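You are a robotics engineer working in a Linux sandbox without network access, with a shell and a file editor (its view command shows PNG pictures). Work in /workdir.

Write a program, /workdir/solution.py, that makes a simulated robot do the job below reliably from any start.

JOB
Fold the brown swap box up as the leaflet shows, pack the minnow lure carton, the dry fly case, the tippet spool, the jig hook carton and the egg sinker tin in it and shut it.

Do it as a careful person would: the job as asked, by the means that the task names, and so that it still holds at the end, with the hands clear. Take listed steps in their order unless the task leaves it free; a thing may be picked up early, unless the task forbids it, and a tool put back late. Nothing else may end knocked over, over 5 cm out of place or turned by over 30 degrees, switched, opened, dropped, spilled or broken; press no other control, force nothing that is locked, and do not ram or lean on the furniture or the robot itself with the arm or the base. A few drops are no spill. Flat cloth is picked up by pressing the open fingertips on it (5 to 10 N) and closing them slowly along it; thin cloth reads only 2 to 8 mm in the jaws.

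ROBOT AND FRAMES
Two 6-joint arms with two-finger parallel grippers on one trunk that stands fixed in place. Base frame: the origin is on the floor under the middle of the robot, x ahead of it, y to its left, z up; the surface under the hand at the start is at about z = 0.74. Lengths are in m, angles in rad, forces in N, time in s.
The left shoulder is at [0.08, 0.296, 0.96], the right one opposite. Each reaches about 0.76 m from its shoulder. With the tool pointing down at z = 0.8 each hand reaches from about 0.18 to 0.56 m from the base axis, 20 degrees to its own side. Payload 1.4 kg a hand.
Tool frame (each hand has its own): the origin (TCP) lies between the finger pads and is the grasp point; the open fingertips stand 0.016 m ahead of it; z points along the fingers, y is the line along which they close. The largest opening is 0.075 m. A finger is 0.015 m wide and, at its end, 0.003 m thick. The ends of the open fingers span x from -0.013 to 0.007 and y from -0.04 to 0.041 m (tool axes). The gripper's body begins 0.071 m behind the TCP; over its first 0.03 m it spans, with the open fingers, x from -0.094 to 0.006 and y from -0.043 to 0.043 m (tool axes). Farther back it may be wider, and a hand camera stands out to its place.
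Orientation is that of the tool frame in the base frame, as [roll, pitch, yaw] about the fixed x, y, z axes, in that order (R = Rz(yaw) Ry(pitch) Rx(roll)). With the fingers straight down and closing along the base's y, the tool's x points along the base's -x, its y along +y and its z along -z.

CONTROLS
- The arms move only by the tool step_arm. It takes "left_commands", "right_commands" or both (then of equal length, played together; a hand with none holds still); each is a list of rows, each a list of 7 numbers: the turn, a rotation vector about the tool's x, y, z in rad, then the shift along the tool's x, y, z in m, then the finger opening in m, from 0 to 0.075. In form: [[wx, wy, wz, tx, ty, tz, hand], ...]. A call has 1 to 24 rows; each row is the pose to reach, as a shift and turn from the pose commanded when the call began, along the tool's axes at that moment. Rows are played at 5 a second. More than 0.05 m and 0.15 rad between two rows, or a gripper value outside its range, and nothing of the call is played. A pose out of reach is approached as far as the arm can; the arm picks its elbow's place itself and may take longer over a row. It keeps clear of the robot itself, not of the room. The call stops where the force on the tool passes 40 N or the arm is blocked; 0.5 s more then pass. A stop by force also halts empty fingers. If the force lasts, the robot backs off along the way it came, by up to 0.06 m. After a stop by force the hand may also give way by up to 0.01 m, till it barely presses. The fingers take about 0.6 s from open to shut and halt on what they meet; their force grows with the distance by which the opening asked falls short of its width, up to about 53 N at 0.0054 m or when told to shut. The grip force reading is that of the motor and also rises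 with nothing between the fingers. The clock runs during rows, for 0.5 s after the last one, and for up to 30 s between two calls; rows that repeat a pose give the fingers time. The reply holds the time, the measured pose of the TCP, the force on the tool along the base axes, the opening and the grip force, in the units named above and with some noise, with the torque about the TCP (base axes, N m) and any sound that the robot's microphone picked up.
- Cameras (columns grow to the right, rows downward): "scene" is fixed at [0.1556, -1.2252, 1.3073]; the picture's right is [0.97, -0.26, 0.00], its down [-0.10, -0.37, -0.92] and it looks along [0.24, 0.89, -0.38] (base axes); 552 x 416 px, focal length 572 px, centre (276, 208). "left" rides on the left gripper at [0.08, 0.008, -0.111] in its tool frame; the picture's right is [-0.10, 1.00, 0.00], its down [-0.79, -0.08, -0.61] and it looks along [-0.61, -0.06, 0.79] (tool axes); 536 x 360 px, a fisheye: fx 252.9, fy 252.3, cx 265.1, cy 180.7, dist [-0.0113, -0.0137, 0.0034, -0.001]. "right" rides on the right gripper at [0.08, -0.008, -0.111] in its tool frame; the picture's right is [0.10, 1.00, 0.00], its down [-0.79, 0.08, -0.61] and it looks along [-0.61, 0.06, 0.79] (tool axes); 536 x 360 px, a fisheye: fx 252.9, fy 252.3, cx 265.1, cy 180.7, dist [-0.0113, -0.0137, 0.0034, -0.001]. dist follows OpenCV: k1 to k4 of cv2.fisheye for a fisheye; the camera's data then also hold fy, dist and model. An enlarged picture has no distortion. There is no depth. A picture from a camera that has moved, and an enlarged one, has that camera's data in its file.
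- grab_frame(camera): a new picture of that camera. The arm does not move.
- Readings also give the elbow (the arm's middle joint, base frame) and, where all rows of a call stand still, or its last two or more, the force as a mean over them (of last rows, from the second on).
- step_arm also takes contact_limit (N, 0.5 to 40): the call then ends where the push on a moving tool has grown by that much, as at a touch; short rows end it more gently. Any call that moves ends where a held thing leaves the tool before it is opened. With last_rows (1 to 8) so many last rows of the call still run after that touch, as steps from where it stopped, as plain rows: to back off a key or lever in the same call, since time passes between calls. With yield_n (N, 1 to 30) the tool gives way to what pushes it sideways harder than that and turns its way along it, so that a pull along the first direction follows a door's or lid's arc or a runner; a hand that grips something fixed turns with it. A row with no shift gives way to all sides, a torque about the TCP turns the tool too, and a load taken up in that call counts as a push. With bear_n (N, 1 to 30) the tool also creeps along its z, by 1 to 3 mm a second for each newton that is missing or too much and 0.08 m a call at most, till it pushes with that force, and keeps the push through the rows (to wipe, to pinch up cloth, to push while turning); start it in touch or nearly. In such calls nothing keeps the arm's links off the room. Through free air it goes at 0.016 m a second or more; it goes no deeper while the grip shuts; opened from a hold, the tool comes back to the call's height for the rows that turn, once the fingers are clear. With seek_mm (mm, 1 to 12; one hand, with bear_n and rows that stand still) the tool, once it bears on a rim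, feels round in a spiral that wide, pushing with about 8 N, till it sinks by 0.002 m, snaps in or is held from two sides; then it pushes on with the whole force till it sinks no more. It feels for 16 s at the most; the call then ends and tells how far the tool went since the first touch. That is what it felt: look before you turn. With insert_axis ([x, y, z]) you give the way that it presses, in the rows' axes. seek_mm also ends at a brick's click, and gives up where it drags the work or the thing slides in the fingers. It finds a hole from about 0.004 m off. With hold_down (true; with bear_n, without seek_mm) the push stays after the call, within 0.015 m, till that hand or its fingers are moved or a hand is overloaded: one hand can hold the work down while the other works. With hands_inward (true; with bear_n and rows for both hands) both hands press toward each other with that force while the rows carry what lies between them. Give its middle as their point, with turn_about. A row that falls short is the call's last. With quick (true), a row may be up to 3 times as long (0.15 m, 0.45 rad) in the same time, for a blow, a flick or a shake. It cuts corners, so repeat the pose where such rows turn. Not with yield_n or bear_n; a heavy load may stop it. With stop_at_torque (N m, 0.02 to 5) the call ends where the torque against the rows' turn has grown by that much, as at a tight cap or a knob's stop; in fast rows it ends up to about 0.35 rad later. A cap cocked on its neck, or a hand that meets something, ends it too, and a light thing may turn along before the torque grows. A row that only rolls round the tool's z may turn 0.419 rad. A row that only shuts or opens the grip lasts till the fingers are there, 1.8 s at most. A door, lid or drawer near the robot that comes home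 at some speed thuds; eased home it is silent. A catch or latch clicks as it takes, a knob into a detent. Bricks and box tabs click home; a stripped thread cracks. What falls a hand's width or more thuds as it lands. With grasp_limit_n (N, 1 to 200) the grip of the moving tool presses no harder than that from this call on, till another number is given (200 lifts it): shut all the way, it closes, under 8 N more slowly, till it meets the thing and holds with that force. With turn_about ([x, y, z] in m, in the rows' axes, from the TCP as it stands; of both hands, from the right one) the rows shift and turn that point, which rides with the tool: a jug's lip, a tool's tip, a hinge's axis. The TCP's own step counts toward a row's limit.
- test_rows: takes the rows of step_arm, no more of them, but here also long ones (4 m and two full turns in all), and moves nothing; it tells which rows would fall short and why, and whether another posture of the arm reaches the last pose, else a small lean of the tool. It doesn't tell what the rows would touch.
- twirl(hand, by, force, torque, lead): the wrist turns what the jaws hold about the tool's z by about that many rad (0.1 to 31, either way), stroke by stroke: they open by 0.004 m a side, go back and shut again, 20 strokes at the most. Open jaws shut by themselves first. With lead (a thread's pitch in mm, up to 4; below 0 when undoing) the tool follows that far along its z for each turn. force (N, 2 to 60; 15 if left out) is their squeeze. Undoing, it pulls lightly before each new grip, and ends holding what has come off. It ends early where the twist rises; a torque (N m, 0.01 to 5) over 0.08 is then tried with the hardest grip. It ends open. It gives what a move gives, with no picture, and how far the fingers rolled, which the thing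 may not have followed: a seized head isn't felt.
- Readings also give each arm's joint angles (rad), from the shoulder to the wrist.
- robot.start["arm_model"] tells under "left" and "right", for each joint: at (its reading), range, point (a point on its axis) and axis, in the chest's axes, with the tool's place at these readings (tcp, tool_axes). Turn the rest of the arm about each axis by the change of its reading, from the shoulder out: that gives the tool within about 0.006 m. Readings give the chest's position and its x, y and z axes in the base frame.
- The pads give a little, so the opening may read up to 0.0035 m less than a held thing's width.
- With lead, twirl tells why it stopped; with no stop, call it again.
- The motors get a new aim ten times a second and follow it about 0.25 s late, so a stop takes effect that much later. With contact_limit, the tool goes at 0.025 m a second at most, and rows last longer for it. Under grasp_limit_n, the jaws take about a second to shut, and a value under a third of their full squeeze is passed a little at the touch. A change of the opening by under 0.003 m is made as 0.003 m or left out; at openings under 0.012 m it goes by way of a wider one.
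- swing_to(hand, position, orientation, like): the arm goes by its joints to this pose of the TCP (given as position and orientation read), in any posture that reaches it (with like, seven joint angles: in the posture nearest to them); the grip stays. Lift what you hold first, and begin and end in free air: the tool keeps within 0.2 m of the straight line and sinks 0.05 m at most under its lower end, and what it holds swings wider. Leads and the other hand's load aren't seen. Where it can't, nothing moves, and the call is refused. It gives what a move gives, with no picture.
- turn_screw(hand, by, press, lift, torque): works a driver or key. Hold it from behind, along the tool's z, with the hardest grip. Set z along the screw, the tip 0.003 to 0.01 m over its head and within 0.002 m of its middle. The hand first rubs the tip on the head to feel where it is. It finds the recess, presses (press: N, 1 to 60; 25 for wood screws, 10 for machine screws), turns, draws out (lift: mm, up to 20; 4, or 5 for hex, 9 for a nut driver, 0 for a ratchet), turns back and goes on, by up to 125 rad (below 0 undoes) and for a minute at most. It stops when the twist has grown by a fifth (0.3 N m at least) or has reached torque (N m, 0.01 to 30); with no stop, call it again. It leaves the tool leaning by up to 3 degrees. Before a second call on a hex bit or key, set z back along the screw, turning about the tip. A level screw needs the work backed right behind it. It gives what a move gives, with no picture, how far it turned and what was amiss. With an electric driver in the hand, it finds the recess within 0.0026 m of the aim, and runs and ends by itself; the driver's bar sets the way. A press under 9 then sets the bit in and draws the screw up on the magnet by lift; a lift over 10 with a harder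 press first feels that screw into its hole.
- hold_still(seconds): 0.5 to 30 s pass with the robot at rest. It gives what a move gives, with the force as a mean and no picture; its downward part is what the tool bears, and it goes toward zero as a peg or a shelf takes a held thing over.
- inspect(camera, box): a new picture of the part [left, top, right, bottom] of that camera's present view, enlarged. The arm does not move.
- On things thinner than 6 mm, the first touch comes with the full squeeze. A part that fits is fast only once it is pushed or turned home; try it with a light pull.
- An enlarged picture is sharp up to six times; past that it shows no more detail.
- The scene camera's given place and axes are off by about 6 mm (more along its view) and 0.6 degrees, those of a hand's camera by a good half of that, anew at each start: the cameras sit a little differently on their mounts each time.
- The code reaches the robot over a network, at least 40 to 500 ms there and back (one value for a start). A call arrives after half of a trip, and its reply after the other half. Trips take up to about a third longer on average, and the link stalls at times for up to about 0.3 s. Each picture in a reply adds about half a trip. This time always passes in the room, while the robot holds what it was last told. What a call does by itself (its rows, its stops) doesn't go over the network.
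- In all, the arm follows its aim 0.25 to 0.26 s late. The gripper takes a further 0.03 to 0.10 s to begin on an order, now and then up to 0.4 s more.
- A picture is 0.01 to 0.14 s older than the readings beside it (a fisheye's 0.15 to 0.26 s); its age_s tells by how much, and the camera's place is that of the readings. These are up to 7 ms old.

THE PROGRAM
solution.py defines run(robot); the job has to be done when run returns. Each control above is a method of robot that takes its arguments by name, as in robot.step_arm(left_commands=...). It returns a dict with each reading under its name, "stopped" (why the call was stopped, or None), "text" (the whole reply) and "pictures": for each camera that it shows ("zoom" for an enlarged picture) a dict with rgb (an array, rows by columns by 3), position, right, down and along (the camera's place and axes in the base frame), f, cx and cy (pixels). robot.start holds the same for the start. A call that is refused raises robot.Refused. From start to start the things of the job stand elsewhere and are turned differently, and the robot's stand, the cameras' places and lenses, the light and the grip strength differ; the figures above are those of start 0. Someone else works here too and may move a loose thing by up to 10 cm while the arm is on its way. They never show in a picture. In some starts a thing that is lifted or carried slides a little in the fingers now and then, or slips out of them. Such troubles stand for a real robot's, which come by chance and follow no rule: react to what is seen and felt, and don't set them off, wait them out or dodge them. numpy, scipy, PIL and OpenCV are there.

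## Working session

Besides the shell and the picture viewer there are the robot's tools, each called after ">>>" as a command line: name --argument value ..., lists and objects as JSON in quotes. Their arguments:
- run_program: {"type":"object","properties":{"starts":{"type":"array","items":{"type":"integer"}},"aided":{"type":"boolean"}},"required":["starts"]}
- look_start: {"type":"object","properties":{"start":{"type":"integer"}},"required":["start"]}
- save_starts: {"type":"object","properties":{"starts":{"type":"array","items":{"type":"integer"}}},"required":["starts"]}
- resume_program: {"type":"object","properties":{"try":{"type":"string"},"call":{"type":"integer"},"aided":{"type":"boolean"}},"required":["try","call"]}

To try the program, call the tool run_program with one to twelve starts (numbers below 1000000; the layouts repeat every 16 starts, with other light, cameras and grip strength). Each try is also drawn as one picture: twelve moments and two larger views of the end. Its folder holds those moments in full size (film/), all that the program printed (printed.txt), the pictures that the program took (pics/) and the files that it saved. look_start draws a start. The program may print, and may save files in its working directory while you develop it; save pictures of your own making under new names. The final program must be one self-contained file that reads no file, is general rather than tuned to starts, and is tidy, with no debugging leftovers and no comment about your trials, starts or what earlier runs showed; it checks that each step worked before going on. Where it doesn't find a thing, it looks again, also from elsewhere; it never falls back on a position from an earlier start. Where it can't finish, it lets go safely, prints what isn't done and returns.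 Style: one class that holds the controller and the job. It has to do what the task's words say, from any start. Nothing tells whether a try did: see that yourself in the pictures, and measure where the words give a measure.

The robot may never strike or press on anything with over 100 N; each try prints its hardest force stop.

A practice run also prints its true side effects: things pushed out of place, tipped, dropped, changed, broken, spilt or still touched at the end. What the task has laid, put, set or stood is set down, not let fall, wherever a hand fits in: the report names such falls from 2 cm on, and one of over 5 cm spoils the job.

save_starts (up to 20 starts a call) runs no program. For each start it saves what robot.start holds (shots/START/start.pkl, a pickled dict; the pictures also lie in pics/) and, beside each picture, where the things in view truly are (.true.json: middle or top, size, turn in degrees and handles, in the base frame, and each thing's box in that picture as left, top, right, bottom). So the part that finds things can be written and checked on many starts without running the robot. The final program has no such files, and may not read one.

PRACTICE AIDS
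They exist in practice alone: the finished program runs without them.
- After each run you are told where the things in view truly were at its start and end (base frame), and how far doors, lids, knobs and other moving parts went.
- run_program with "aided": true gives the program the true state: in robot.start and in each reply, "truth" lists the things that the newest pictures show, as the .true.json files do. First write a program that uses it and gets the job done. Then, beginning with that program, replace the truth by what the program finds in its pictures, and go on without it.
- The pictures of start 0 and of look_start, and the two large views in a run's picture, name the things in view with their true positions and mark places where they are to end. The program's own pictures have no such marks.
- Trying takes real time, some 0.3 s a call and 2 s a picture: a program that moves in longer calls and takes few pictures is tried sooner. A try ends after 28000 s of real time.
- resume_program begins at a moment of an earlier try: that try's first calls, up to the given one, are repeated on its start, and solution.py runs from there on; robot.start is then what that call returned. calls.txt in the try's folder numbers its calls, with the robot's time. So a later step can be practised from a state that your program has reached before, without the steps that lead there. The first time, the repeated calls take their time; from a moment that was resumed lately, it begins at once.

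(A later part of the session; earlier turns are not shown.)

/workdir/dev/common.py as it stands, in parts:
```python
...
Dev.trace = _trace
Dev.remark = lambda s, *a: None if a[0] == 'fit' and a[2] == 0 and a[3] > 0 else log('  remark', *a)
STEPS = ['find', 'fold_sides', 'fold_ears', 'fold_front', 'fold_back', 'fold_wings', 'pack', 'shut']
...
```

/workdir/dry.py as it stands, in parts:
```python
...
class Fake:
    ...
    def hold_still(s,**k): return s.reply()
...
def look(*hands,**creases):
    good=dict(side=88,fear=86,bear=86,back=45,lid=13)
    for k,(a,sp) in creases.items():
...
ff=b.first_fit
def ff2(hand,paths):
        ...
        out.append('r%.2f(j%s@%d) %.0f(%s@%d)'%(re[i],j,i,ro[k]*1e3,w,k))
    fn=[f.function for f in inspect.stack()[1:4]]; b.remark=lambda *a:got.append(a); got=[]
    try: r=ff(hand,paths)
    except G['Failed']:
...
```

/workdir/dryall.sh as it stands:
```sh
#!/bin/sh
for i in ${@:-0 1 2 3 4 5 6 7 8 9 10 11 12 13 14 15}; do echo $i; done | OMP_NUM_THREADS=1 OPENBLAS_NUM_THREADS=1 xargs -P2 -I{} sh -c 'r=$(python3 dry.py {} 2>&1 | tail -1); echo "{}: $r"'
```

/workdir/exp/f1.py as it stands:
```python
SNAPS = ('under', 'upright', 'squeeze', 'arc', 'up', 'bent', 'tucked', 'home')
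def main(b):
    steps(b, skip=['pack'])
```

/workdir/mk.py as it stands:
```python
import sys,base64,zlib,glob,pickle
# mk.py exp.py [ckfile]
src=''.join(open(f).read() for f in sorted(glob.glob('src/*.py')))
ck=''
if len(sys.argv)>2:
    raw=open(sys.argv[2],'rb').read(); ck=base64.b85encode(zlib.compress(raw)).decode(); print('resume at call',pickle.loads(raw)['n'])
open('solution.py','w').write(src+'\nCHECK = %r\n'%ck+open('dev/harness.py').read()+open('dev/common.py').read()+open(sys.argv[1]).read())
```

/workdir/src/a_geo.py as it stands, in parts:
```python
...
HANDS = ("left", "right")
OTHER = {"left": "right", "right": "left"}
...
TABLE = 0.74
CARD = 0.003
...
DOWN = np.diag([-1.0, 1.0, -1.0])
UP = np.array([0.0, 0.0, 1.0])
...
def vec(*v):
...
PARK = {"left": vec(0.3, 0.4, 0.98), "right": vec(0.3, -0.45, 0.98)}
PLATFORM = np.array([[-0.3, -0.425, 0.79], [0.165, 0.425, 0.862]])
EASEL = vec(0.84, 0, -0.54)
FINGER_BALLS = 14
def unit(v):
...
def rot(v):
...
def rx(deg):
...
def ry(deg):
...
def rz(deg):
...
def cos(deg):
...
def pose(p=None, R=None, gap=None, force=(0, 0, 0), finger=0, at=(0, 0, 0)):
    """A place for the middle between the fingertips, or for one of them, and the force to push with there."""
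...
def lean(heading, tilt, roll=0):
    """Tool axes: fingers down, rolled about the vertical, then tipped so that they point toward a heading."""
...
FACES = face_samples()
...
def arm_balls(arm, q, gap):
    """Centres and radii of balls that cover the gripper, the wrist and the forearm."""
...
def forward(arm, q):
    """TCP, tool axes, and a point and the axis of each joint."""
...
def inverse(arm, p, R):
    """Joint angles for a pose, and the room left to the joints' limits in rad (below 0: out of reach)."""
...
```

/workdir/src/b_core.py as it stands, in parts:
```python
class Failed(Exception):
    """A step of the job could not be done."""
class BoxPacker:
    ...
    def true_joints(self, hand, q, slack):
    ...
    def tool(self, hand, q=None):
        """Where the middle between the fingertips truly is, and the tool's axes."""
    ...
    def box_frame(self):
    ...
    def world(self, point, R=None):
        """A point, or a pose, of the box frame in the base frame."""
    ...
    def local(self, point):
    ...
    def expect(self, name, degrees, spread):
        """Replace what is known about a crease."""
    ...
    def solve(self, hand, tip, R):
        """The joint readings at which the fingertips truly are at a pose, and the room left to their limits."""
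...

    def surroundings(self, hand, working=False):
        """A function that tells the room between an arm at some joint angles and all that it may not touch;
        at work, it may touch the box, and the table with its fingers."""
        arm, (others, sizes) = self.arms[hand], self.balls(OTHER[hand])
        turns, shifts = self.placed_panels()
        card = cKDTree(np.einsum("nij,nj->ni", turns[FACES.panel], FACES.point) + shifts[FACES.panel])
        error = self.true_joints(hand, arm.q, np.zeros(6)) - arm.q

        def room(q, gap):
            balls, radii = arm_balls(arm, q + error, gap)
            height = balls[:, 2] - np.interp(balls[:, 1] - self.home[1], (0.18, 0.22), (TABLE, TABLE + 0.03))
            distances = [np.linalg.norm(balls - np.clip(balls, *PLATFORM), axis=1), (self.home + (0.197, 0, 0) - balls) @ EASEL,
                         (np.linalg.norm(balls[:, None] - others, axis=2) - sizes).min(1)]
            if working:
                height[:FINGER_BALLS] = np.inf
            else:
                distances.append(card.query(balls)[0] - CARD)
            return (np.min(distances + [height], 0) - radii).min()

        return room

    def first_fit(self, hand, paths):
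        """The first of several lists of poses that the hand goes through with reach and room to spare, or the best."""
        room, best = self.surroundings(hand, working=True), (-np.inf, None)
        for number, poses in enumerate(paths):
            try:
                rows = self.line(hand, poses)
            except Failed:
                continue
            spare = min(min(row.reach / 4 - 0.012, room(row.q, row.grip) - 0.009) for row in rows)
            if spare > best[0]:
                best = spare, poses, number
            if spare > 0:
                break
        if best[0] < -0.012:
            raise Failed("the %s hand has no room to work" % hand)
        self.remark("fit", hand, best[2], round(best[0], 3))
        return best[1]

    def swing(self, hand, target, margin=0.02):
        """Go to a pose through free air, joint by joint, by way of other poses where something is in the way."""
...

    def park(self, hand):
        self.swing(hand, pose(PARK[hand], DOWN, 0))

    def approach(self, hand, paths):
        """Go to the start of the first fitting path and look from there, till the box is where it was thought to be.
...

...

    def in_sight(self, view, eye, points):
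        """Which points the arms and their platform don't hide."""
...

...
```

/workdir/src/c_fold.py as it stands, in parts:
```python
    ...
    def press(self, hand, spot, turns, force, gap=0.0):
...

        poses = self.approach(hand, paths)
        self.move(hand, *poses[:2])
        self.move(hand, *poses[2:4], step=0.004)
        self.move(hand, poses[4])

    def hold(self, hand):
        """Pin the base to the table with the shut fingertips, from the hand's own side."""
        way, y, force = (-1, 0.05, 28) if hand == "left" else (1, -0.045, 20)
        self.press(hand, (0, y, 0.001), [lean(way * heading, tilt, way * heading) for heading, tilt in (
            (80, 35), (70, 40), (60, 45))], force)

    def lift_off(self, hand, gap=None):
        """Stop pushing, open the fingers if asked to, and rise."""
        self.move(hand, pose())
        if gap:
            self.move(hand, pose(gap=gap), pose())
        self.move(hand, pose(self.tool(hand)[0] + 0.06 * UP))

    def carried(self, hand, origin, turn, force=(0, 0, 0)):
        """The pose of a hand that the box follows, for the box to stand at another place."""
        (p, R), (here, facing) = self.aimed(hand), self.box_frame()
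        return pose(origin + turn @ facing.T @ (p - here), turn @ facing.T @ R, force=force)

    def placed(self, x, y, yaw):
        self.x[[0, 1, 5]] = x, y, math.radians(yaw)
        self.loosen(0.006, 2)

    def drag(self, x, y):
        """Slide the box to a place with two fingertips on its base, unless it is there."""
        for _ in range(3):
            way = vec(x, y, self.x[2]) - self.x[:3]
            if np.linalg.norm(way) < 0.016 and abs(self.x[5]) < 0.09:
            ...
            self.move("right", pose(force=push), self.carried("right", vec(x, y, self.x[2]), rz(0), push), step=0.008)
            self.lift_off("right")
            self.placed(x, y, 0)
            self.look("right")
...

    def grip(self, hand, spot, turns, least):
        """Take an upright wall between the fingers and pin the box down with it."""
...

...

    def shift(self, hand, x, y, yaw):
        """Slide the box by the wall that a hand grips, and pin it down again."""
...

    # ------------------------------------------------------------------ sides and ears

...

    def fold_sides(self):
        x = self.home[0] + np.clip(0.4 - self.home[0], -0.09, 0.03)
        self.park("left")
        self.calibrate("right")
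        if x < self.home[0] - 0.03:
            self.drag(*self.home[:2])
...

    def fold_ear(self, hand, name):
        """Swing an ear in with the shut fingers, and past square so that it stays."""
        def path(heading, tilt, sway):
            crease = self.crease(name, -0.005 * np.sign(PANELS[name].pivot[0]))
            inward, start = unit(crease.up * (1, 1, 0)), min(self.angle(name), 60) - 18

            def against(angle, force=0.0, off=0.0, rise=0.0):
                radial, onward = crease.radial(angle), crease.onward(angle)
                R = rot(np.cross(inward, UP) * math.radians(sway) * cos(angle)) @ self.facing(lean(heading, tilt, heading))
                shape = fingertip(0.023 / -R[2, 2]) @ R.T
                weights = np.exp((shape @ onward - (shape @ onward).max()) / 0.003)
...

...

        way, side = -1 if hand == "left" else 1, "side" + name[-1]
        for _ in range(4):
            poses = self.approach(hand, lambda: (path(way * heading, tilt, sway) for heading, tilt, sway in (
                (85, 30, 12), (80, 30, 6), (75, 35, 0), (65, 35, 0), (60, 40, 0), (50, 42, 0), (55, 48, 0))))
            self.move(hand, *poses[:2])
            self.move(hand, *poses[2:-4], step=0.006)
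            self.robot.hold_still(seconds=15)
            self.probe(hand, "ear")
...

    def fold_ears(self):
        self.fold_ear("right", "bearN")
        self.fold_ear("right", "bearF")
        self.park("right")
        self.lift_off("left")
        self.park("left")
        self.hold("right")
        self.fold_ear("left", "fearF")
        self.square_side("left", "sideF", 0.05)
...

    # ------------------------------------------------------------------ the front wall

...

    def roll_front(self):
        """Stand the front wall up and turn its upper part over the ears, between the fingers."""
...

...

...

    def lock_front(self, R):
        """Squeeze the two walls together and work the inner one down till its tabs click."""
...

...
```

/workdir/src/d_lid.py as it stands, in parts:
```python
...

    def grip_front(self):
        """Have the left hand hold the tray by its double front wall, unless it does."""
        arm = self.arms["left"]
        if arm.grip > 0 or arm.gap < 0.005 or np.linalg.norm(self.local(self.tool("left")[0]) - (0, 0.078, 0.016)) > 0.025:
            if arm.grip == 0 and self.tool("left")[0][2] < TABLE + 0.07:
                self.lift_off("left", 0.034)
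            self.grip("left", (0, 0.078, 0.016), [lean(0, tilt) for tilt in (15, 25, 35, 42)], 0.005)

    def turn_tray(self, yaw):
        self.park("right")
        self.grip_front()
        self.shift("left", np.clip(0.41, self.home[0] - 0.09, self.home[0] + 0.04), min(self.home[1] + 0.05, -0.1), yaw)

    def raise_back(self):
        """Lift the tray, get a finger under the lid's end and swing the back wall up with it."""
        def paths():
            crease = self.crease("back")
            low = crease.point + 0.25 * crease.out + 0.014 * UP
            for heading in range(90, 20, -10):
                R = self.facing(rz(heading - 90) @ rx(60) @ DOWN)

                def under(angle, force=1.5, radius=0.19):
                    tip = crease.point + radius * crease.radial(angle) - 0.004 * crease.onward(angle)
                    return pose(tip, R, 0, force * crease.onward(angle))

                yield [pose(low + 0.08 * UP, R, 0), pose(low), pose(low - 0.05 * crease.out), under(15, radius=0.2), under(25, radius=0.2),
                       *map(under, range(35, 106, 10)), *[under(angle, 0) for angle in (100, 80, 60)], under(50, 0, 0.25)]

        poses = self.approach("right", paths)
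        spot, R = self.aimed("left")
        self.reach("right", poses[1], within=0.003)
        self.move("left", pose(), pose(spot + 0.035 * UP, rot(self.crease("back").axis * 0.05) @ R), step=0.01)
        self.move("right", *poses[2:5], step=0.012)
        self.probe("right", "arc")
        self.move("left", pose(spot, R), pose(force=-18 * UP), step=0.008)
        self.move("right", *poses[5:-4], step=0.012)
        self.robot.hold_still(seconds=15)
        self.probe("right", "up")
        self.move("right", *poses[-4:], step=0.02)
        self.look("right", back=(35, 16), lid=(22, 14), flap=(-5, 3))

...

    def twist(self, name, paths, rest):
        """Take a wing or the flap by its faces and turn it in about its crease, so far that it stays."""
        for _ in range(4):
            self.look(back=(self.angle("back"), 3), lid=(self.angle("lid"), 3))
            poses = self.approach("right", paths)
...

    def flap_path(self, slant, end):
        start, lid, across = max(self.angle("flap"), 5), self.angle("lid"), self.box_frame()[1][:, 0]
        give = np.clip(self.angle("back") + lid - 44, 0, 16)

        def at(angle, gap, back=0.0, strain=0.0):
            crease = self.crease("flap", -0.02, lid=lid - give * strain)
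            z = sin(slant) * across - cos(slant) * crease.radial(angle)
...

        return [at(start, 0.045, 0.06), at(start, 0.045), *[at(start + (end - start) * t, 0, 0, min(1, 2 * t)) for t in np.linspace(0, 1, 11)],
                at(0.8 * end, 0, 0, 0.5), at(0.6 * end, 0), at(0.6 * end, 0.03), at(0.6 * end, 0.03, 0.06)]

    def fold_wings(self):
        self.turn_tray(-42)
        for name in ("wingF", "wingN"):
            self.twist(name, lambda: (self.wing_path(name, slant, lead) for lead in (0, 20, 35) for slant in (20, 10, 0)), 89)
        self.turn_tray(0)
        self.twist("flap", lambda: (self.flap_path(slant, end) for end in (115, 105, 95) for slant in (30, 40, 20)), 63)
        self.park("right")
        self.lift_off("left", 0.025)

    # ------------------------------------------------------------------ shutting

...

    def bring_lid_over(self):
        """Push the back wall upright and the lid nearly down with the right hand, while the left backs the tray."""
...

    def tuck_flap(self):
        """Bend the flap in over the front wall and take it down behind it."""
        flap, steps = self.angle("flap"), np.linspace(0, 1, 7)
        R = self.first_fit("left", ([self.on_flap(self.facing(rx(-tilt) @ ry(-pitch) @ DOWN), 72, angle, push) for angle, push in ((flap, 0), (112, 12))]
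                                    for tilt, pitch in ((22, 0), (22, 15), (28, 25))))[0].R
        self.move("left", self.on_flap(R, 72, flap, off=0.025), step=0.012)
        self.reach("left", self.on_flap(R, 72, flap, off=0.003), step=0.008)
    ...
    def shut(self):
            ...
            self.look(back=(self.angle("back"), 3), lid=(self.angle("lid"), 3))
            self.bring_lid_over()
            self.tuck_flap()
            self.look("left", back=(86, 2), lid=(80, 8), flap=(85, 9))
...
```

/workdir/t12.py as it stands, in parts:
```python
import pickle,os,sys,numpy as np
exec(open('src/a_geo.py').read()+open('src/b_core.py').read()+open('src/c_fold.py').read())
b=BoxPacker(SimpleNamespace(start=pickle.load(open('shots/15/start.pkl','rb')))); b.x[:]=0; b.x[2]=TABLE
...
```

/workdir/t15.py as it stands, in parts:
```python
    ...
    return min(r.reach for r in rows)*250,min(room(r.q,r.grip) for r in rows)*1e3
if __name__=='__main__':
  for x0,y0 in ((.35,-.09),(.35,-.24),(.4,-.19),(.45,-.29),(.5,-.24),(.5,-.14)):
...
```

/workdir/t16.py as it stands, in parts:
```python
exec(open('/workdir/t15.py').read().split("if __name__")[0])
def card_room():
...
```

View /workdir/v/a.png

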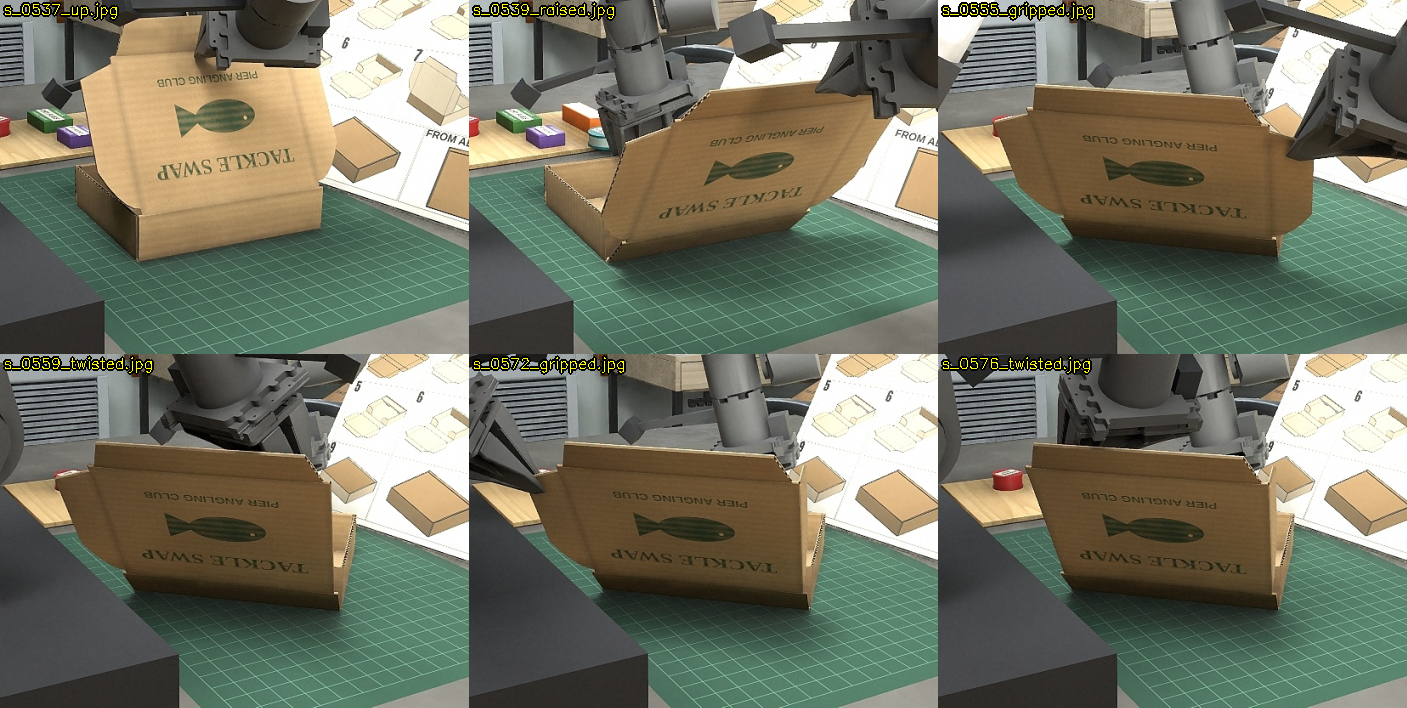

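```bash
cd /workdir
python3 - <<'E'
s=open('src/b_core.py').read()
old=s[s.index("    def surroundings("):s.index("    def swing(")]
new='''    def surroundings(self, hand, working=False):
        """A function that tells the room between an arm at some joint angles and all that it may not touch;
        at work, it may touch the box, and the table with its fingers."""
        arm, (others, sizes) = self.arms[hand], self.balls(OTHER[hand])
        card = None if working else cKDTree(self.card_points())
        error = self.true_joints(hand, arm.q, np.zeros(6)) - arm.q

        def room(q, gap):
            balls, radii = arm_balls(arm, q + error, gap)
            height = balls[:, 2] - np.interp(balls[:, 1] - self.home[1], (0.18, 0.22), (TABLE, TABLE + 0.03))
            distances = [np.linalg.norm(balls - np.clip(balls, *PLATFORM), axis=1), (self.home + (0.197, 0, 0) - balls) @ EASEL,
                         (np.linalg.norm(balls[:, None] - others, axis=2) - sizes).min(1)]
            if working:
                height[:FINGER_BALLS] = np.inf
            else:
                distances.append(card.query(balls)[0] - CARD)
            return (np.min(distances + [height], 0) - radii).min()

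        return room

    def best_fit(self, hand, paths, enough=0.0):
        """The reach and room that the first list of poses with enough of them has to spare, or the best; and that list."""
        room, best = self.surroundings(hand, working=True), (-np.inf, None)
        for poses in paths:
            try:
                rows = self.line(hand, poses)
            except Failed:
                continue
            spare = min(min(row.reach / 4 - 0.012, room(row.q, row.grip) - 0.009) for row in rows)
            if spare > best[0]:
                best = spare, poses
            if spare > enough:
                break
        return best

    def first_fit(self, hand, paths):
        spare, poses = self.best_fit(hand, paths)
        if spare < -0.014:
            raise Failed("the %s hand has no room to work" % hand)
        self.remark("fit", hand, round(spare, 3))
        return poses

'''
s=s.replace(old,new)
s=s.replace('''    def in_sight(self''','''    def card_points(self):
        turns, shifts = self.placed_panels()
        return np.einsum("nij,nj->ni", turns[FACES.panel], FACES.point) + shifts[FACES.panel]

    def in_sight(self''')
open('src/b_core.py','w').write(s)

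s=open('src/c_fold.py').read()
old=s[s.index("    def hold(self"):s.index("    def carried(")]
new='''    def hold(self, hand):
        """Pin the base to the table with the shut fingertips, from the hand's own side, unless they pin it."""
        way, y, force = (-1, 0.05, 28) if hand == "left" else (1, -0.045, 20)
        if not self.arms[hand].wrench.any():
            self.withdraw(*HANDS)
            self.press(hand, (0, y, 0.001), [lean(way * heading, tilt, way * roll) for heading, tilt, roll in (
                (80, 35, 80), (70, 35, 45), (65, 36, 20), (60, 40, 0))], force)

    def lift_off(self, hand, gap=None):
        """Stop pushing, open the fingers if asked to, and rise."""
        self.move(hand, pose())
        if gap:
            self.move(hand, pose(gap=gap), pose())
        self.move(hand, pose(self.tool(hand)[0] + 0.06 * UP))

    def withdraw(self, *hands):
        """Take hands off the box and out of the way."""
        for hand in hands:
            arm = self.arms[hand]
            if self.tool(hand)[0][2] < TABLE + 0.05:
                self.lift_off(hand, 0.03 if arm.grip == 0 and arm.gap > 0.001 else None)
        for hand in hands:
            if np.linalg.norm(self.tool(hand)[0] - PARK[hand]) > 0.03:
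                self.swing(hand, pose(PARK[hand], DOWN, 0))

'''
s=s.replace(old,new)
old=s[s.index("    def drag(self"):s.index("    def grip(self")]
new='''    def drag(self, x):
        """Slide the blank toward or away from the robot with two fingertips on its base, unless it is there."""
        goal = vec(x, self.home[1] - 0.003, self.x[2])
        for _ in range(4):
            if np.linalg.norm(goal - self.x[:3]) < 0.014 and abs(self.x[5]) < 0.09:
                return
            self.withdraw("left")
            if self.arms["right"].wrench.any():
                self.lift_off("right")
            self.press("right", (0, -0.01, 0.002), [lean(0, tilt) for tilt in (5, 20, 35)], 8, 0.07)
            push = 2.5 * unit(goal - self.x[:3]) - 8 * UP
            self.move("right", pose(force=push), self.carried("right", goal, rz(0), push), step=0.008)
            self.lift_off("right")
            self.placed(*goal[:2], 0)
            self.look("right")
        raise Failed("the blank does not slide")

'''
s=s.replace(old,new)
old=s[s.index("    def shift(self"):s.index("    # ------------------------------------------------------------------ sides and ears")]
new='''    def arrange(self, hand, yaws, reach=0.05, **work):
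        """Slide the tray, by the wall that a hand grips, to where the paths that are to follow have room to spare,
        and pin it down again. The yaws (the first is preferred) and the reach toward the goods limit the choice."""
        arm, state, (x0, y0) = self.arms[hand], self.x.copy(), self.home[:2]
        here, q = vec(*state[:2], math.degrees(state[5])), arm.q
        usual = vec(0.41, min(y0 + reach, -0.1), yaws[0])
        places = {(np.clip(x, x0 - 0.1, x0 + 0.05), y0 + reach - y, yaw)
                  for x in (0.385, 0.41, 0.435, 0.46) for y in (0, 0.03, 0.06, 0.09) for yaw in yaws}
        costs = sorted((np.linalg.norm((place - usual) * (0.05, 0.05, 0.0002)), place) for place in places)
        if min(yaws) - 5 < here[2] < max(yaws) + 5 and here[1] < y0 + reach + 0.005:
            costs.insert(0, (0, tuple(here)))
        best = (-np.inf, here)
        for cost, (x, y, yaw) in costs:
            if best[0] > 0.015 - cost:
                break
            held = self.carried(hand, vec(x, y, state[2]), rz(yaw))
            spare = self.best_fit(hand, [[held]])[0]
            arm.q, self.x[[0, 1, 5]] = self.solve(hand, held.p, held.R)[0], (x, y, math.radians(yaw))
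            for worker, paths in work.items():
                if spare - cost > best[0]:
                    spare = min(spare, self.best_fit(worker, paths(), 0.015)[0])
            arm.q, self.x = q, state.copy()
            if spare - cost > best[0]:
                best = min(spare, 0.0151) - cost, vec(x, y, yaw)
        self.remark("arrange", round(best[0], 3), best[1].round(3))
        if np.abs(best[1] - here).max() > 1e-6:
            way = [self.carried(hand, vec(x, y, state[2]), rz(yaw)) for x, y, yaw in np.linspace(here, best[1], 5)]
            self.move(hand, *way, pose(force=-18 * UP), step=0.008)
            self.placed(*best[1])

'''
s=s.replace(old,new)
old=s[s.index("    def fold_sides(self"):s.index("    def fold_ear(self")]
new='''    def stand_blank(self, side):
        """Slide the blank to where the hands have room at its far side, clear of the leaflet, or at its near side."""
        x0, y0, _ = self.home
        self.drag(max(x0 - 0.095, min(0.4 + 0.25 * min(0, y0 + 0.19), x0 + 0.01) if side == "F" else 0.4))

    def fold_sides(self):
        self.withdraw("left")
        self.calibrate("right")
        if self.home[0] > 0.43:
            self.drag(self.home[0])
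            self.lift_side("sideN")
        self.stand_blank("F")
        self.withdraw("right")
        self.calibrate("left")
        self.withdraw("left")
        self.lift_side("sideN")
        self.lift_side("sideF")
        for k in "FN":
            for _ in range(4):
                self.stand_blank(k)
                self.hold("left")
                self.overfold("side" + k)
                self.look("right", **{"side" + k: (75, 25), "fear" + k: (-15, 8), "bear" + k: (-15, 8)})
                if self.angle("side" + k) > 80:
                    break
            else:
                raise Failed("a side does not stay up")

'''
s=s.replace(old,new)
s=s.replace("def path(heading, tilt, sway):\n            crease = self.crease(name, -0.005","def path(heading, tilt, roll, sway):\n            crease = self.crease(name, -0.005")
s=s.replace("@ self.facing(lean(heading, tilt, heading))\n                shape","@ self.facing(lean(heading, tilt, roll))\n                shape")
old=s[s.index("        way, side = -1 if hand"):s.index("            self.move(hand, *poses[:2])\n            self.move(hand, *poses[2:-4], step=0.006)")]
new='''        way, side = -1 if hand == "left" else 1, "side" + name[-1]
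        for _ in range(4):
            self.stand_blank("F" if name == "fearF" else "N")
            self.hold(OTHER[hand])
            poses = self.approach(hand, lambda: (path(way * heading, tilt, way * roll, sway) for heading, tilt, roll, sway in (
                (85, 30, 85, 12), (80, 30, 80, 6), (75, 35, 75, 0), (65, 35, 65, 0), (75, 35, 0, 0), (65, 36, 0, 0), (55, 40, 0, 0))))
'''
s=s.replace(old,new)
old=s[s.index("    def fold_ears(self"):s.index("    # ------------------------------------------------------------------ the front wall")]
new='''    def fold_ears(self):
        for hand, name in (("right", "bearN"), ("right", "bearF"), ("left", "fearN"), ("left", "fearF")):
            self.fold_ear(hand, name)
        self.square_side("left", "sideF", 0.05)
        self.withdraw("left")
        self.lift_off("right")

'''
s=s.replace(old,new)
# front wall
old=s[s.index("    def roll_front(self"):s.index("    def lock_front(")]
new='''    def roll_paths(self):
        """Ways to stand the front wall up and turn its upper part over the ears, between the fingers."""
        def over(bend):
            top = np.interp(bend, (0, 20, 105, 150, 180), (0, 10, 95, 97, 80))
            tip, normal = self.on_panel("inner", vec(0, np.interp(bend, (50, 100), (0.157, 0.16)), 0), front=90, top=top, inner=bend - top)
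            tilt, ahead = np.interp(bend, (0, 70, 90, 130, 170), (40, 35, 28, 18, 0)), self.box_frame()[1][:, 1]
            gap = np.interp(bend, (15, 60), (0, 1)) * (np.interp(bend, (60, 80), (0.094, 0.083)) - self.local(tip)[1]) / cos(tilt)
            force = np.interp(bend, (0, 30), (2, 6)) * normal if bend < 65 else \\
                -np.interp(bend, (100, 120, 150), (6, 7, 3)) * UP - np.interp(bend, (60, 80, 120, 150), (0, 4, 4, 1)) * ahead
            return pose(tip, self.facing(rx(-tilt) @ ry(-pitch) @ DOWN), gap, force, finger=-1)

        start = min(self.angle("front"), 80)
        for pitch in (0, 10, 20, 30):
            R = self.facing(rx(-40) @ ry(-pitch) @ DOWN)
            yield [self.under_front(R, start, 0.075, ahead=0.045),
                   *[self.under_front(R, angle, radius, force) for angle, radius, force in (
                       (start, 0.06, 0), (start / 2 + 45, 0.052, 1.5), (95, 0.05, 2.9), (86, 0.05, 0.5), (86, 0.074, 0.5))],
                   *map(over, range(0, 181, 10)), pose(self.world((0, 0.078, 0.07)), self.facing(rx(10) @ ry(-pitch) @ DOWN))]

    def roll_front(self):
        poses = self.approach("left", self.roll_paths)
        self.move("left", *poses[:6], step=0.006)
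        self.follow("left", poses[6:13])
        self.follow("left", poses[13:20], limit=14, guided=self.box_frame()[1][:, 1])
        for target in poses[20:-1]:
            self.move("left", target, step=0.005)
            self.trace("left", target.force)
        return poses[-2].R

'''
s=s.replace(old,new)
s=s.replace('''            self.park("left")
            self.shift("right", self.x[0], min(self.home[1] + 0.09, -0.1), 0)
''','''            self.withdraw("left")
            self.arrange("right", (0, 10), 0.07, left=self.roll_paths)
''')
open('src/c_fold.py','w').write(s)

s=open('src/b_core.py').read()
s=s.replace('''    def park(self, hand):
        self.swing(hand, pose(PARK[hand], DOWN, 0))

''','')
open('src/b_core.py','w').write(s)

s=open('src/d_lid.py').read()
old=s[s.index("    def grip_front("):s.index("    def twist(")]
new='''    def grip_front(self):
        """Have the left hand hold the tray by its double front wall, unless it does."""
        arm, spot = self.arms["left"], vec(-0.05, 0.078, 0.016)
        self.withdraw("right")
        if arm.grip > 0 or arm.gap < 0.005 or np.linalg.norm(self.local(self.tool("left")[0]) - spot) > 0.025:
            if self.tool("left")[0][2] < TABLE + 0.05:
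                self.lift_off("left", 0.03)
            self.grip("left", spot, [lean(0, tilt) for tilt in (25, 32, 40)], 0.005)

    def back_paths(self):
        """Ways to get a finger under the lid's end and swing the back wall up with it."""
        def under(angle, force=1.5, radius=0.19):
            tip = crease.point + radius * crease.radial(angle) - 0.004 * crease.onward(angle)
            return pose(tip, R, 0, force * crease.onward(angle))

        crease = self.crease("back")
        low = crease.point + 0.25 * crease.out + 0.014 * UP
        for heading in (80, 70, 60, 50, 40):
            R = self.facing(rz(heading - 90) @ rx(60) @ DOWN)
            yield [pose(low + 0.08 * UP, R, 0), pose(low), pose(low - 0.05 * crease.out), under(15, radius=0.2), under(25, radius=0.2),
                   *map(under, range(35, 96, 10)), *[under(angle, 0) for angle in (90, 70, 45)], under(35, 0, 0.25)]

    def raise_back(self):
        """Lift the tray so that the lid comes off the table, and swing the back wall up."""
        poses = self.approach("right", self.back_paths)
        spot, R = self.aimed("left")
        self.reach("right", poses[1], within=0.003)
        self.move("left", pose(), pose(spot + 0.035 * UP, rot(self.crease("back").axis * 0.05) @ R), step=0.01)
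        self.move("right", *poses[2:5], step=0.012)
        self.probe("right", "arc")
        self.move("left", pose(spot, R), pose(force=-18 * UP), step=0.008)
        self.move("right", *poses[5:-4], step=0.012)
        self.robot.hold_still(seconds=15)
        self.probe("right", "up")
        self.move("right", *poses[-4:], step=0.02)
        self.look("right", back=(33, 16), lid=(18, 14), flap=(-3, 3))

    def fold_back(self):
        for _ in range(3):
            if self.angle("back") + self.angle("lid") < 30:
                self.grip_front()
                self.arrange("left", (0, -8, -15), right=self.back_paths)
                self.raise_back()
        if self.angle("back") + self.angle("lid") < 30:
            raise Failed("the back wall does not come up")
        self.stand_for_lid()
        self.stand_lid_up()
        self.robot.hold_still(seconds=15)
        self.probe("right", "stood")
        steps = np.linspace(1, -0.1, 10)
        self.together({"right": [self.raising(t, max(0, 6 * t - 3), 0.01 * (1 - t)) for t in steps],
                       "left": [self.backing(max(0, 4 * t - 2), 0.015 * (t < 0.2)) for t in steps]})
        self.move("right", self.raising(-0.1, off=0.05), step=0.012)
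        self.lift_off("left")
        self.look("left", "right", back=(50, 7), lid=(22, 7))

'''
s=s.replace(old,new)
s=s.replace("give = np.clip(self.angle(\"back\") + lid - 44, 0, 16)","give = np.clip(self.angle(\"back\") + lid - 44, 0, 34)")
s=s.replace("crease = self.crease(\"flap\", -0.02, lid=lid - give * strain)","crease = self.crease(\"flap\", along, lid=lid - give * strain)").replace("def flap_path(self, slant, end):","def flap_path(self, slant, along):")
s=s.replace("at(start + (end - start) * t, 0, 0, min(1, 2 * t))","at(start + (115 - start) * t, 0, 0, min(1, 2 * t))").replace("at(0.8 * end, 0, 0, 0.5), at(0.6 * end, 0), at(0.6 * end, 0.03), at(0.6 * end, 0.03, 0.06)]","at(92, 0, 0, 0.7), at(69, 0, 0, 0.4), at(69, 0.03, 0, 0.4), at(69, 0.03, 0.06, 0.4)]")
s=s.replace('''    def twist(self, name, paths, rest):
        """Take a wing or the flap by its faces and turn it in about its crease, so far that it stays."""
        for _ in range(4):
''','''    def twist(self, name, yaws, paths, rest):
        """Take a wing or the flap by its faces and turn it in about its crease, so far that it stays."""
        for _ in range(4):
            self.grip_front()
            self.arrange("left", yaws, right=paths)
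''')
old=s[s.index("    def fold_wings("):s.index("    # ------------------------------------------------------------------ shutting")]
new='''    def fold_wings(self):
        for name in ("wingF", "wingN"):
            self.twist(name, (-50, -60, -70, -40), lambda: (self.wing_path(name, slant, lead) for lead in (0, 20) for slant in (20, 10, 0)), 89)
        self.twist("flap", (0, -10, -20, -30, -40), lambda: (self.flap_path(slant, along) for slant in (30, 40, 20) for along in (-0.02, 0.03)), 63)
        self.stand_for_lid()

'''
s=s.replace(old,new)
old=s[s.index("    def bring_lid_over("):s.index("    def tuck_flap(")]
new='''    def backing(self, force=0.0, off=0.0, rise=0.0):
        """The pose in which the left fingers back the front wall."""
        return pose(self.world((0, 0.085 + off, 0.03 + rise)), self.facing(rx(-55) @ DOWN), 0, self.facing(vec(0, -force, 0)))

    def raising(self, t, force=0.0, off=0.0):
        """The pose in which a right finger has pushed the lid part of the way from its rest to an upright back wall."""
        back, lid = self.angle("back"), self.angle("lid")
        crease, angle = self.crease("lid", 0, back=back + (90 - back) * t), lid + (max(40, lid) - lid) * t
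        spot = crease.point + 0.057 * crease.radial(angle) - CARD / 2 * crease.onward(angle) + self.facing(vec(0, -off, 0))
        return pose(spot, self.astride(40, 0, 0).R, np.clip(0.02 + 0.1 * t, 0.02, 0.07), force * crease.onward(angle), finger=1)

    def flap_paths(self):
        for tilt, pitch in ((22, 0), (22, 15), (28, 25)):
            R = self.facing(rx(-tilt) @ ry(-pitch) @ DOWN)
            yield [self.on_flap(R, 72, 65), self.on_flap(R, 72, 112, 12), self.backing(off=0.03, rise=0.06), self.backing(3)]

    def stand_for_lid(self):
        """Slide the tray to where both hands can work on the lid, and let go of it."""
        self.grip_front()
        self.arrange("left", (0, -10, -20, -30, -40), left=self.flap_paths, right=lambda: [[
            self.raising(0, off=0.05), self.raising(0.5, 2), self.astride(40, 3, 0), self.astride(72, 4.5, 10.5), self.astride(83, 6.5, 0)]])
        self.lift_off("left", 0.03)

    def stand_lid_up(self):
        """Push the back wall upright with the right hand, while the left backs the tray."""
        self.swing("right", self.raising(0, off=0.05))
        self.approach("left", lambda: [[self.backing(off=0.03, rise=0.06), self.backing()]])
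        self.reach("left", self.backing(off=0.012), self.backing(off=0.001), step=0.01)
        self.move("right", self.raising(0, off=0.05), self.raising(0, off=0.008), step=0.01)
        steps = np.linspace(0, 1, 13)
        self.together({"right": [self.raising(t, 3 * t) for t in steps], "left": [self.backing(2 * t) for t in steps]})
        self.probe("right", "raised")

    def bring_lid_over(self):
        """Take the lid nearly down with one finger, while the other keeps the back wall upright."""
        steps, lid = np.linspace(0, 1, 13), max(40, self.angle("lid"))
        self.together({"right": [self.astride(lid + (72 - lid) * t, 3 + 1.5 * t, 2 * min(1, 3 * t)) for t in steps],
                       "left": [self.backing(2 + min(1, 3 * t)) for t in steps]})
        self.together({"right": [self.astride(72, 4.5, 0)] * 2, "left": [self.backing()] * 2})
        self.probe("right", "over")
        self.move("left", self.backing(off=0.025), step=0.012)

'''
s=s.replace(old,new)
old=s[s.index('        R = self.first_fit("left", ([self.on_flap'):s.index('        self.move("left", self.on_flap(R, 72, flap, off=0.025)')]
s=s.replace(old,'        R = self.first_fit("left", self.flap_paths())[0].R\n')
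s=s.replace('''        self.lift_off("right")
        self.park("right")''','''        self.lift_off("right")
        self.withdraw("right")''').replace('self.park("left")','self.withdraw("left")')
s=s.replace("            self.bring_lid_over()\n","            self.stand_lid_up()\n            self.bring_lid_over()\n")
open('src/d_lid.py','w').write(s)

s=open('dev/common.py').read()
s=s.replace("a[2] == 0 and a[3] > 0","a[2] > 0")
open('dev/common.py','w').write(s)
s=open('dry.py').read()
s=s.replace("b.remark=lambda *a:got.append(a); got=[]\n    try: r=ff(hand,paths)","b.remark=lambda *a:got.append(a); got=[]\n    try: r=ff(hand,paths); got=[(0,0,[i for i,P in enumerate(paths) if P is r][0],got[0][2])]; del b.remark")
s=s.replace("good=dict(side=88,fear=86,bear=86,back=45,lid=13)","good=dict(side=88,fear=86,bear=86,back=creases.get('back',(0,))[0]+2,lid=creases.get('lid',(0,))[0]-2)")
open('dry.py','w').write(s)
E
grep -n "park(" src/*.py; python3 mk.py exp/f1.py; time sh dryall.sh; for i in 15 2 7 8 14; do echo "--- $i"; grep -v '=====\|  fit' /tmp/dry$i/log.txt | cut -c1-260; done
```

```text
1: FAIL the right hand finds no free way to [ 0.324 -0.406  0.809] [('steps', 1760), ('fold_back', 1481), ('stand_lid_up', 1591), ('swing', 659)]
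0: FAIL the right hand finds no free way to [ 0.3  -0.45  0.98] [('steps', 1760), ('fold_wings', 1543), ('twist', 1494), ('grip_front', 1438), ('withdraw', 1088), ('swing', 659)]
3: FAIL the right hand finds no free way to [ 0.375 -0.372  0.81 ] [('steps', 1760), ('fold_back', 1481), ('stand_lid_up', 1591), ('swing', 659)]
2: FAIL the right hand finds no free way to [ 0.3  -0.45  0.98] [('steps', 1760), ('shut', 1632), ('tuck_flap', 1625), ('withdraw', 1088), ('swing', 659)]
5: FAIL the right hand finds no free way to [ 0.41  -0.316  0.808] [('steps', 1760), ('fold_back', 1481), ('stand_lid_up', 1591), ('swing', 659)]
4: FAIL the right hand finds no free way to [ 0.3  -0.45  0.98] [('steps', 1760), ('shut', 1632), ('tuck_flap', 1625), ('withdraw', 1088), ('swing', 659)]
7: FAIL the right hand finds no free way to [ 0.315 -0.419  0.81 ] [('steps', 1760), ('fold_back', 1481), ('stand_lid_up', 1591), ('swing', 659)]
6: FAIL the right hand finds no free way to [ 0.3  -0.45  0.98] [('steps', 1760), ('shut', 1632), ('tuck_flap', 1625), ('withdraw', 1088), ('swing', 659)]
8: FAIL the left hand has no room to work [('steps', 1760), ('fold_ears', 1325), ('fold_ear', 1311), ('approach', 676), ('ff2', 66), ('first_fit', 632)]
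9: FAIL the right hand finds no free way to [ 0.315 -0.409  0.809] [('steps', 1760), ('fold_back', 1481), ('stand_lid_up', 1591), ('swing', 659)]
10: FAIL the right hand finds no free way to [ 0.362 -0.369  0.809] [('steps', 1760), ('fold_back', 1481), ('stand_lid_up', 1591), ('swing', 659)]
12: FAIL the left hand has no room to work [('steps', 1760), ('fold_ears', 1325), ('fold_ear', 1311), ('approach', 676), ('ff2', 66), ('first_fit', 632)]
11: FAIL the right hand finds no free way to [ 0.375 -0.377  0.81 ] [('steps', 1760), ('fold_back', 1481), ('stand_lid_up', 1591), ('swing', 659)]
14: FAIL the left hand has no room to work [('steps', 1760), ('fold_ears', 1325), ('fold_ear', 1311), ('approach', 676), ('ff2', 66), ('first_fit', 632)]
15: FAIL the right hand finds no free way to [ 0.41  -0.301  0.81 ] [('steps', 1760), ('fold_back', 1481), ('stand_lid_up', 1591), ('swing', 659)]
13: FAIL the right hand finds no free way to [ 0.3  -0.45  0.98] [('steps', 1760), ('shut', 1632), ('tuck_flap', 1625), ('withdraw', 1088), ('swing', 659)]
--- 15
home [ 0.396 -0.087  0.74 ]
  remark arrange 0.015 [ 0.396 -0.087  0.332]
  remark arrange 0.009 [ 0.41  -0.097  0.   ]
  remark arrange 0.015 [ 0.41  -0.097  0.   ]
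--- 2
home [ 0.351 -0.089  0.74 ]
   right pinch [ 0.35 -0.09] -> (3, np.float64(-0.004)) X | r0.55(j2@4) 5(plat4@2) | X | r0.64(j2@4) 5(plat4@2)
   right fold_ear [ 0.4  -0.09] -> (1, np.float64(-0.001)) r0.07(j3@0) 6(easel20@2) | r0.38(j3@0) 8(easel7@2) | r0.70(j3@0) 5(easel7@2) | r0.86(j3@0) 3(easel7@2) | r0.57(j3@0) -20(easel14@2) | r0.80(j3@0) -10(easel13@2) | r0.92(j4@7) 0(easel13@2)
  remark arrange 0.015 [ 0.361 -0.092  0.   ]
!! left grip [ 0.36 -0.09] -> (-1, -1) r0.88(j3@0) -25(plat28@2) | r0.96(j2@3) -30(plat28@2) | r0.87(j2@3) -30(plat28@1)
  remark arrange 0.015 [ 0.401 -0.099 -8.   ]
  remark arrange 0.015 [  0.401  -0.099 -50.   ]
  remark arrange 0.015 [  0.401  -0.099 -50.   ]
  remark arrange -0.002 [ 0.401 -0.099  0.   ]
  remark arrange 0.013 [  0.401  -0.099 -10.   ]
--- 7
home [ 0.349 -0.247  0.74 ]
   right pinch [ 0.35 -0.25] -> (3, np.float64(-0.006)) r0.18(j2@4) 2(plat13@3) | r0.18(j2@4) 3(plat6@3) | r0.16(j2@4) 2(plat13@3) | r0.22(j2@4) 3(plat6@3)
   right fold_ear [ 0.4  -0.25] -> (1, np.float64(-0.003)) X | r0.10(j3@0) 6(easel7@2) | r0.37(j5@7) 3(easel7@2) | r0.58(j3@0) 1(easel7@2) | r0.11(jL@0) -22(easel14@2) | r0.44(j3@0) -12(easel14@2) | r0.73(j3@0) -2(easel13@2)
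  remark arrange 0.002 [ 0.399 -0.177  0.   ]
  remark arrange 0.007 [ 0.399 -0.197 -8.   ]
  remark arrange 0.011 [  0.385  -0.227 -20.   ]
--- 8
home [ 0.494 -0.236  0.74 ]
!! left ['approach', 'fold_ear', 'fold_ears'] all out of reach
--- 14
home [ 0.46  -0.298  0.741]
   right fold_ear [ 0.4 -0.3] -> (4, np.float64(-0.001)) X | X | X | r0.02(j5@4) 29(plat22@2) | r0.44(j3@18) 8(plat28@2) | r0.56(j3@18) 2(plat28@2) | r0.61(j2@2) -5(plat28@2)
!! left ['approach', 'fold_ear', 'fold_ears'] all out of reach
real	1m10.406s
user	2m15.910s
sys	0m1.212s
```

```bash
cd /workdir && python3 - <<'E'
s=open('src/b_core.py').read()
old=s[s.index("    def swing("):s.index("    def approach(")]
new='''    def route(self, nodes, room, margin):
        """The shortest free way from the first to the second of some joint angles, by way of the others."""
        needs = [min(margin, room(q) - 0.003) for q in nodes]
        cost, checked = np.linalg.norm((np.array(nodes)[:, None] - nodes) * (1, 1, 1, 0.5, 0.5, 0.3), axis=2) + 0.05, set()

        def free(i, j):
            span = np.abs(nodes[i] - nodes[j]).max()
            return all(room(nodes[i] + (nodes[j] - nodes[i]) * t) >
                       min(margin, needs[i] + 0.04 * t * span, needs[j] + 0.04 * (1 - t) * span)
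                       for t in np.linspace(0, 1, 3 + int(span / 0.04))[1:-1])

        while True:
            lengths, onward = dijkstra(cost, indices=1, return_predecessors=True)
            if np.isinf(lengths[0]):
                return None
            legs = [(0, onward[0])]
            while legs[-1][1] != 1:
                legs.append((legs[-1][1], onward[legs[-1][1]]))
            blocked = [leg for leg in legs if leg not in checked and not free(*leg)]
            if not blocked:
                return [q for i, j in legs for q in [*np.linspace(nodes[i], nodes[j], 2 + int(np.abs(nodes[i] - nodes[j]).max() / 0.1))[1:], nodes[j]]]
            checked.update(legs)
            for i, j in blocked:
                cost[i, j] = cost[j, i] = np.inf

    def swing(self, hand, target, margin=0.02):
        """Go to a pose through free air, joint by joint, by way of other poses where something is in the way."""
        arm, room, goal = self.arms[hand], self.surroundings(hand), self.line(hand, [target])[0]
        ends, gap, random = [arm.q_aim, goal.q], max(goal.grip, arm.grip), np.random.default_rng(0)
        vias = [inverse(arm, p - back * R[:, 2] + rise * UP, R)[0] for p, R in (forward(arm, q)[:2] for q in ends)
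                for back, rise in ((0.05, 0), (0.12, 0), (0.2, 0), (0, 0.06), (0, 0.15), (0.1, 0.1), (0.12, 0.2), (0.2, 0.12))]
        vias.append(self.solve(hand, PARK[hand], DOWN)[0])
        for _ in range(3):
            vias = [q for q in np.clip(vias, arm.low, arm.high) if room(q, gap) > margin]
            way = self.route(ends + vias, lambda q: room(q, gap), margin)
            if way:
                if not self.play({hand: [SimpleNamespace(q=q, grip=goal.grip, wrench=np.zeros(6), give=0) for q in way]}):
                    raise Failed("the %s hand was stopped on its way" % hand)
                return
            vias += [q + random.normal(0, spread, 6) for q in ends for spread in np.linspace(0.05, 0.35, 30)]
        raise Failed("the %s hand finds no free way to %s" % (hand, np.round(target.p, 3)))

'''
s=s.replace(old,new)
open('src/b_core.py','w').write(s)
s=open('src/c_fold.py').read()
s=s.replace("y0 + 0.19), x0 + 0.01) if side == \"F\" else 0.4))","y0 + 0.19), x0 + 0.02) if side == \"F\" else 0.395))")
s=s.replace("and here[1] < y0 + reach + 0.005:","and here[1] < y0 + reach + 0.005 and here[0] > 0.38:")
open('src/c_fold.py','w').write(s)
s=open('src/d_lid.py').read()
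s=s.replace("for tilt in (25, 32, 40)], 0.005)","for tilt in (25, 32, 40, 15)], 0.005)")
s=s.replace('''        self.lift_off("right")
        self.withdraw("right")''','''        self.lift_off("right")
        for name, angle in dict(back=86, lid=82, flap=85).items():
            self.expect(name, angle, 2)
        self.withdraw("right")''')
open('src/d_lid.py','w').write(s)
E
python3 mk.py exp/f1.py
cat > t17.py <<'E'
exec(open('/workdir/t15.py').read().split("if __name__")[0])
for x0,y0,x in ((.5,-.24,.405),(.45,-.29,.375),(.45,-.29,.355),(.35,-.24,.37)):
  b.home=vec(x0,y0,.74); b.x[[0,1,5]]=x,y0,0
  for k,a in dict(sideF=88,sideN=88,fearF=-15).items(): b.expect(k,a,1)
  put('right',*b.world((0,-.045,.001),lean(80,35,80)))
  cr=b.crease('fearF',-.005); print(x0,y0,x)
  for h,t,r in ((75,35,0),(65,36,0),(55,40,0),(55,40,-30),(45,40,-30),(55,40,55),(50,45,50),(55,45,0),(65,45,0),(75,45,0),(75,45,-20)):
    R=lean(-h,t,-r); o=[]
    for ang,rise in ((-33,.06),(-33,0),(-15,0),(30,0),(90,0)):
        p=cr.point+.044*cr.radial(ang)-.016*cr.onward(ang)+rise*UP
        q,re=b.solve('left',p,R); a=b.arms['left']; j=np.minimum(q-a.low,a.high-q)
        o.append('%.2f%s/%.0f'%(re,'j%d'%j.argmin() if j.min()<re+.03 else 'L',b.surroundings('left',True)(q,0)*1e3))
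    print('   ',h,t,r,' '.join(o))
E
python3 t17.py
```

```text
0.5 -0.24 0.405
    75 35 0 -0.55L/99 -0.47L/45 -0.23L/44 0.29L/46 0.47L/65
    65 36 0 -0.24L/111 -0.15L/55 0.07L/53 0.57L/48 0.72L/65
    55 40 0 0.18L/117 0.26L/57 0.47L/50 0.93L/45 1.00j1/62
    55 40 -30 0.40L/90 0.45L/30 0.65L/27 0.79j5/28 0.72j5/42
    45 40 -30 0.51L/102 0.57L/42 0.77L/36 0.80j5/37 0.73j5/54
    55 40 55 0.12L/68 0.21L/8 0.43L/8 0.88L/9 0.95L/11
    50 45 50 0.46L/54 0.53L/-6 0.74L/-6 1.03j1/-5 1.05j1/-3
    55 45 0 0.46L/107 0.51L/47 0.72L/40 1.00j1/35 1.03j1/54
    65 45 0 0.25L/101 0.30L/41 0.51L/34 0.94j1/29 0.99j1/53
    75 45 0 -0.05L/94 -0.01L/36 0.21L/29 0.71L/24 0.90j1/48
    75 45 -20 0.06L/73 0.09L/13 0.30L/11 0.80L/12 0.87j5/25
0.45 -0.29 0.375
    75 35 0 -0.60L/95 -0.52L/42 -0.28L/42 0.22L/46 0.33L/65
    65 36 0 -0.32L/107 -0.24L/52 -0.01L/52 0.47L/48 0.55L/65
    55 40 0 0.07L/117 0.15L/57 0.37L/50 0.81L/45 0.86L/62
    55 40 -30 0.31L/90 0.36L/30 0.57L/27 0.70j5/28 0.63j5/42
    45 40 -30 0.38L/102 0.44L/42 0.65L/36 0.71j5/37 0.64j5/54
    55 40 55 -0.06L/67 0.04L/8 0.26L/8 0.69L/9 0.69L/11
    50 45 50 0.28L/54 0.35L/-6 0.56L/-6 0.97j1/-5 0.96j1/-3
    55 45 0 0.36L/107 0.41L/47 0.62L/40 0.97j1/35 0.98j1/54
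    65 45 0 0.19L/101 0.24L/41 0.45L/34 0.91j1/29 0.95j1/53
    75 45 0 -0.07L/93 -0.03L/35 0.19L/29 0.67L/24 0.79L/48
    75 45 -20 0.06L/73 0.08L/13 0.30L/11 0.78L/12 0.78j5/25
0.45 -0.29 0.355
    75 35 0 -0.35L/104 -0.26L/49 -0.03L/50 0.45L/46 0.54L/65
    65 36 0 -0.08L/116 0.01L/60 0.23L/53 0.69L/48 0.75L/65
    55 40 0 0.30L/117 0.37L/57 0.58L/50 0.99j1/45 1.00j1/62
    55 40 -30 0.53L/90 0.58L/30 0.71j5/27 0.68j5/28 0.61j5/42
    45 40 -30 0.59L/102 0.65L/42 0.72j5/36 0.69j5/37 0.62j5/54
    55 40 55 0.16L/68 0.25L/8 0.47L/8 0.88L/9 0.86L/11
    50 45 50 0.48L/54 0.55L/-6 0.76L/-6 1.02j1/-5 1.02j1/-3
    55 45 0 0.58L/107 0.63L/47 0.83L/40 1.02j1/35 1.03j1/54
    65 45 0 0.42L/101 0.47L/41 0.68L/34 0.98j1/29 0.99j1/53
    75 45 0 0.18L/96 0.22L/36 0.43L/29 0.89j1/24 0.94j1/48
    75 45 -20 0.30L/73 0.33L/13 0.54L/11 0.83j5/12 0.75j5/25
0.35 -0.24 0.37
    75 35 0 -0.08L/44 0.01L/9 0.23L/18 0.71L/46 0.86L/65
    65 36 0 0.21L/54 0.29L/21 0.51L/30 0.97j1/48 1.02j1/65
    55 40 0 0.60L/67 0.67L/34 0.87L/43 1.07j1/45 1.09j1/62
    55 40 -30 0.78j5/62 0.78j5/30 0.78j5/27 0.76j5/28 0.68j5/42
    45 40 -30 0.79j5/71 0.79j5/38 0.79j5/36 0.77j5/37 0.69j5/54
    55 40 55 0.51L/68 0.60L/8 0.81L/8 1.07j1/9 1.08j1/11
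    50 45 50 0.83L/54 0.90L/-6 1.01j1/-6 1.11j1/-5 1.12j1/-3
    55 45 0 0.86L/68 0.91j1/36 0.98j1/40 1.09j1/35 1.11j1/54
    65 45 0 0.68L/53 0.72L/21 0.92j1/30 1.04j1/29 1.07j1/53
    75 45 0 0.40L/37 0.45L/5 0.65L/14 0.98j1/24 1.02j1/48
    75 45 -20 0.52L/37 0.54L/5 0.74L/11 0.91j5/12 0.83j5/25
```

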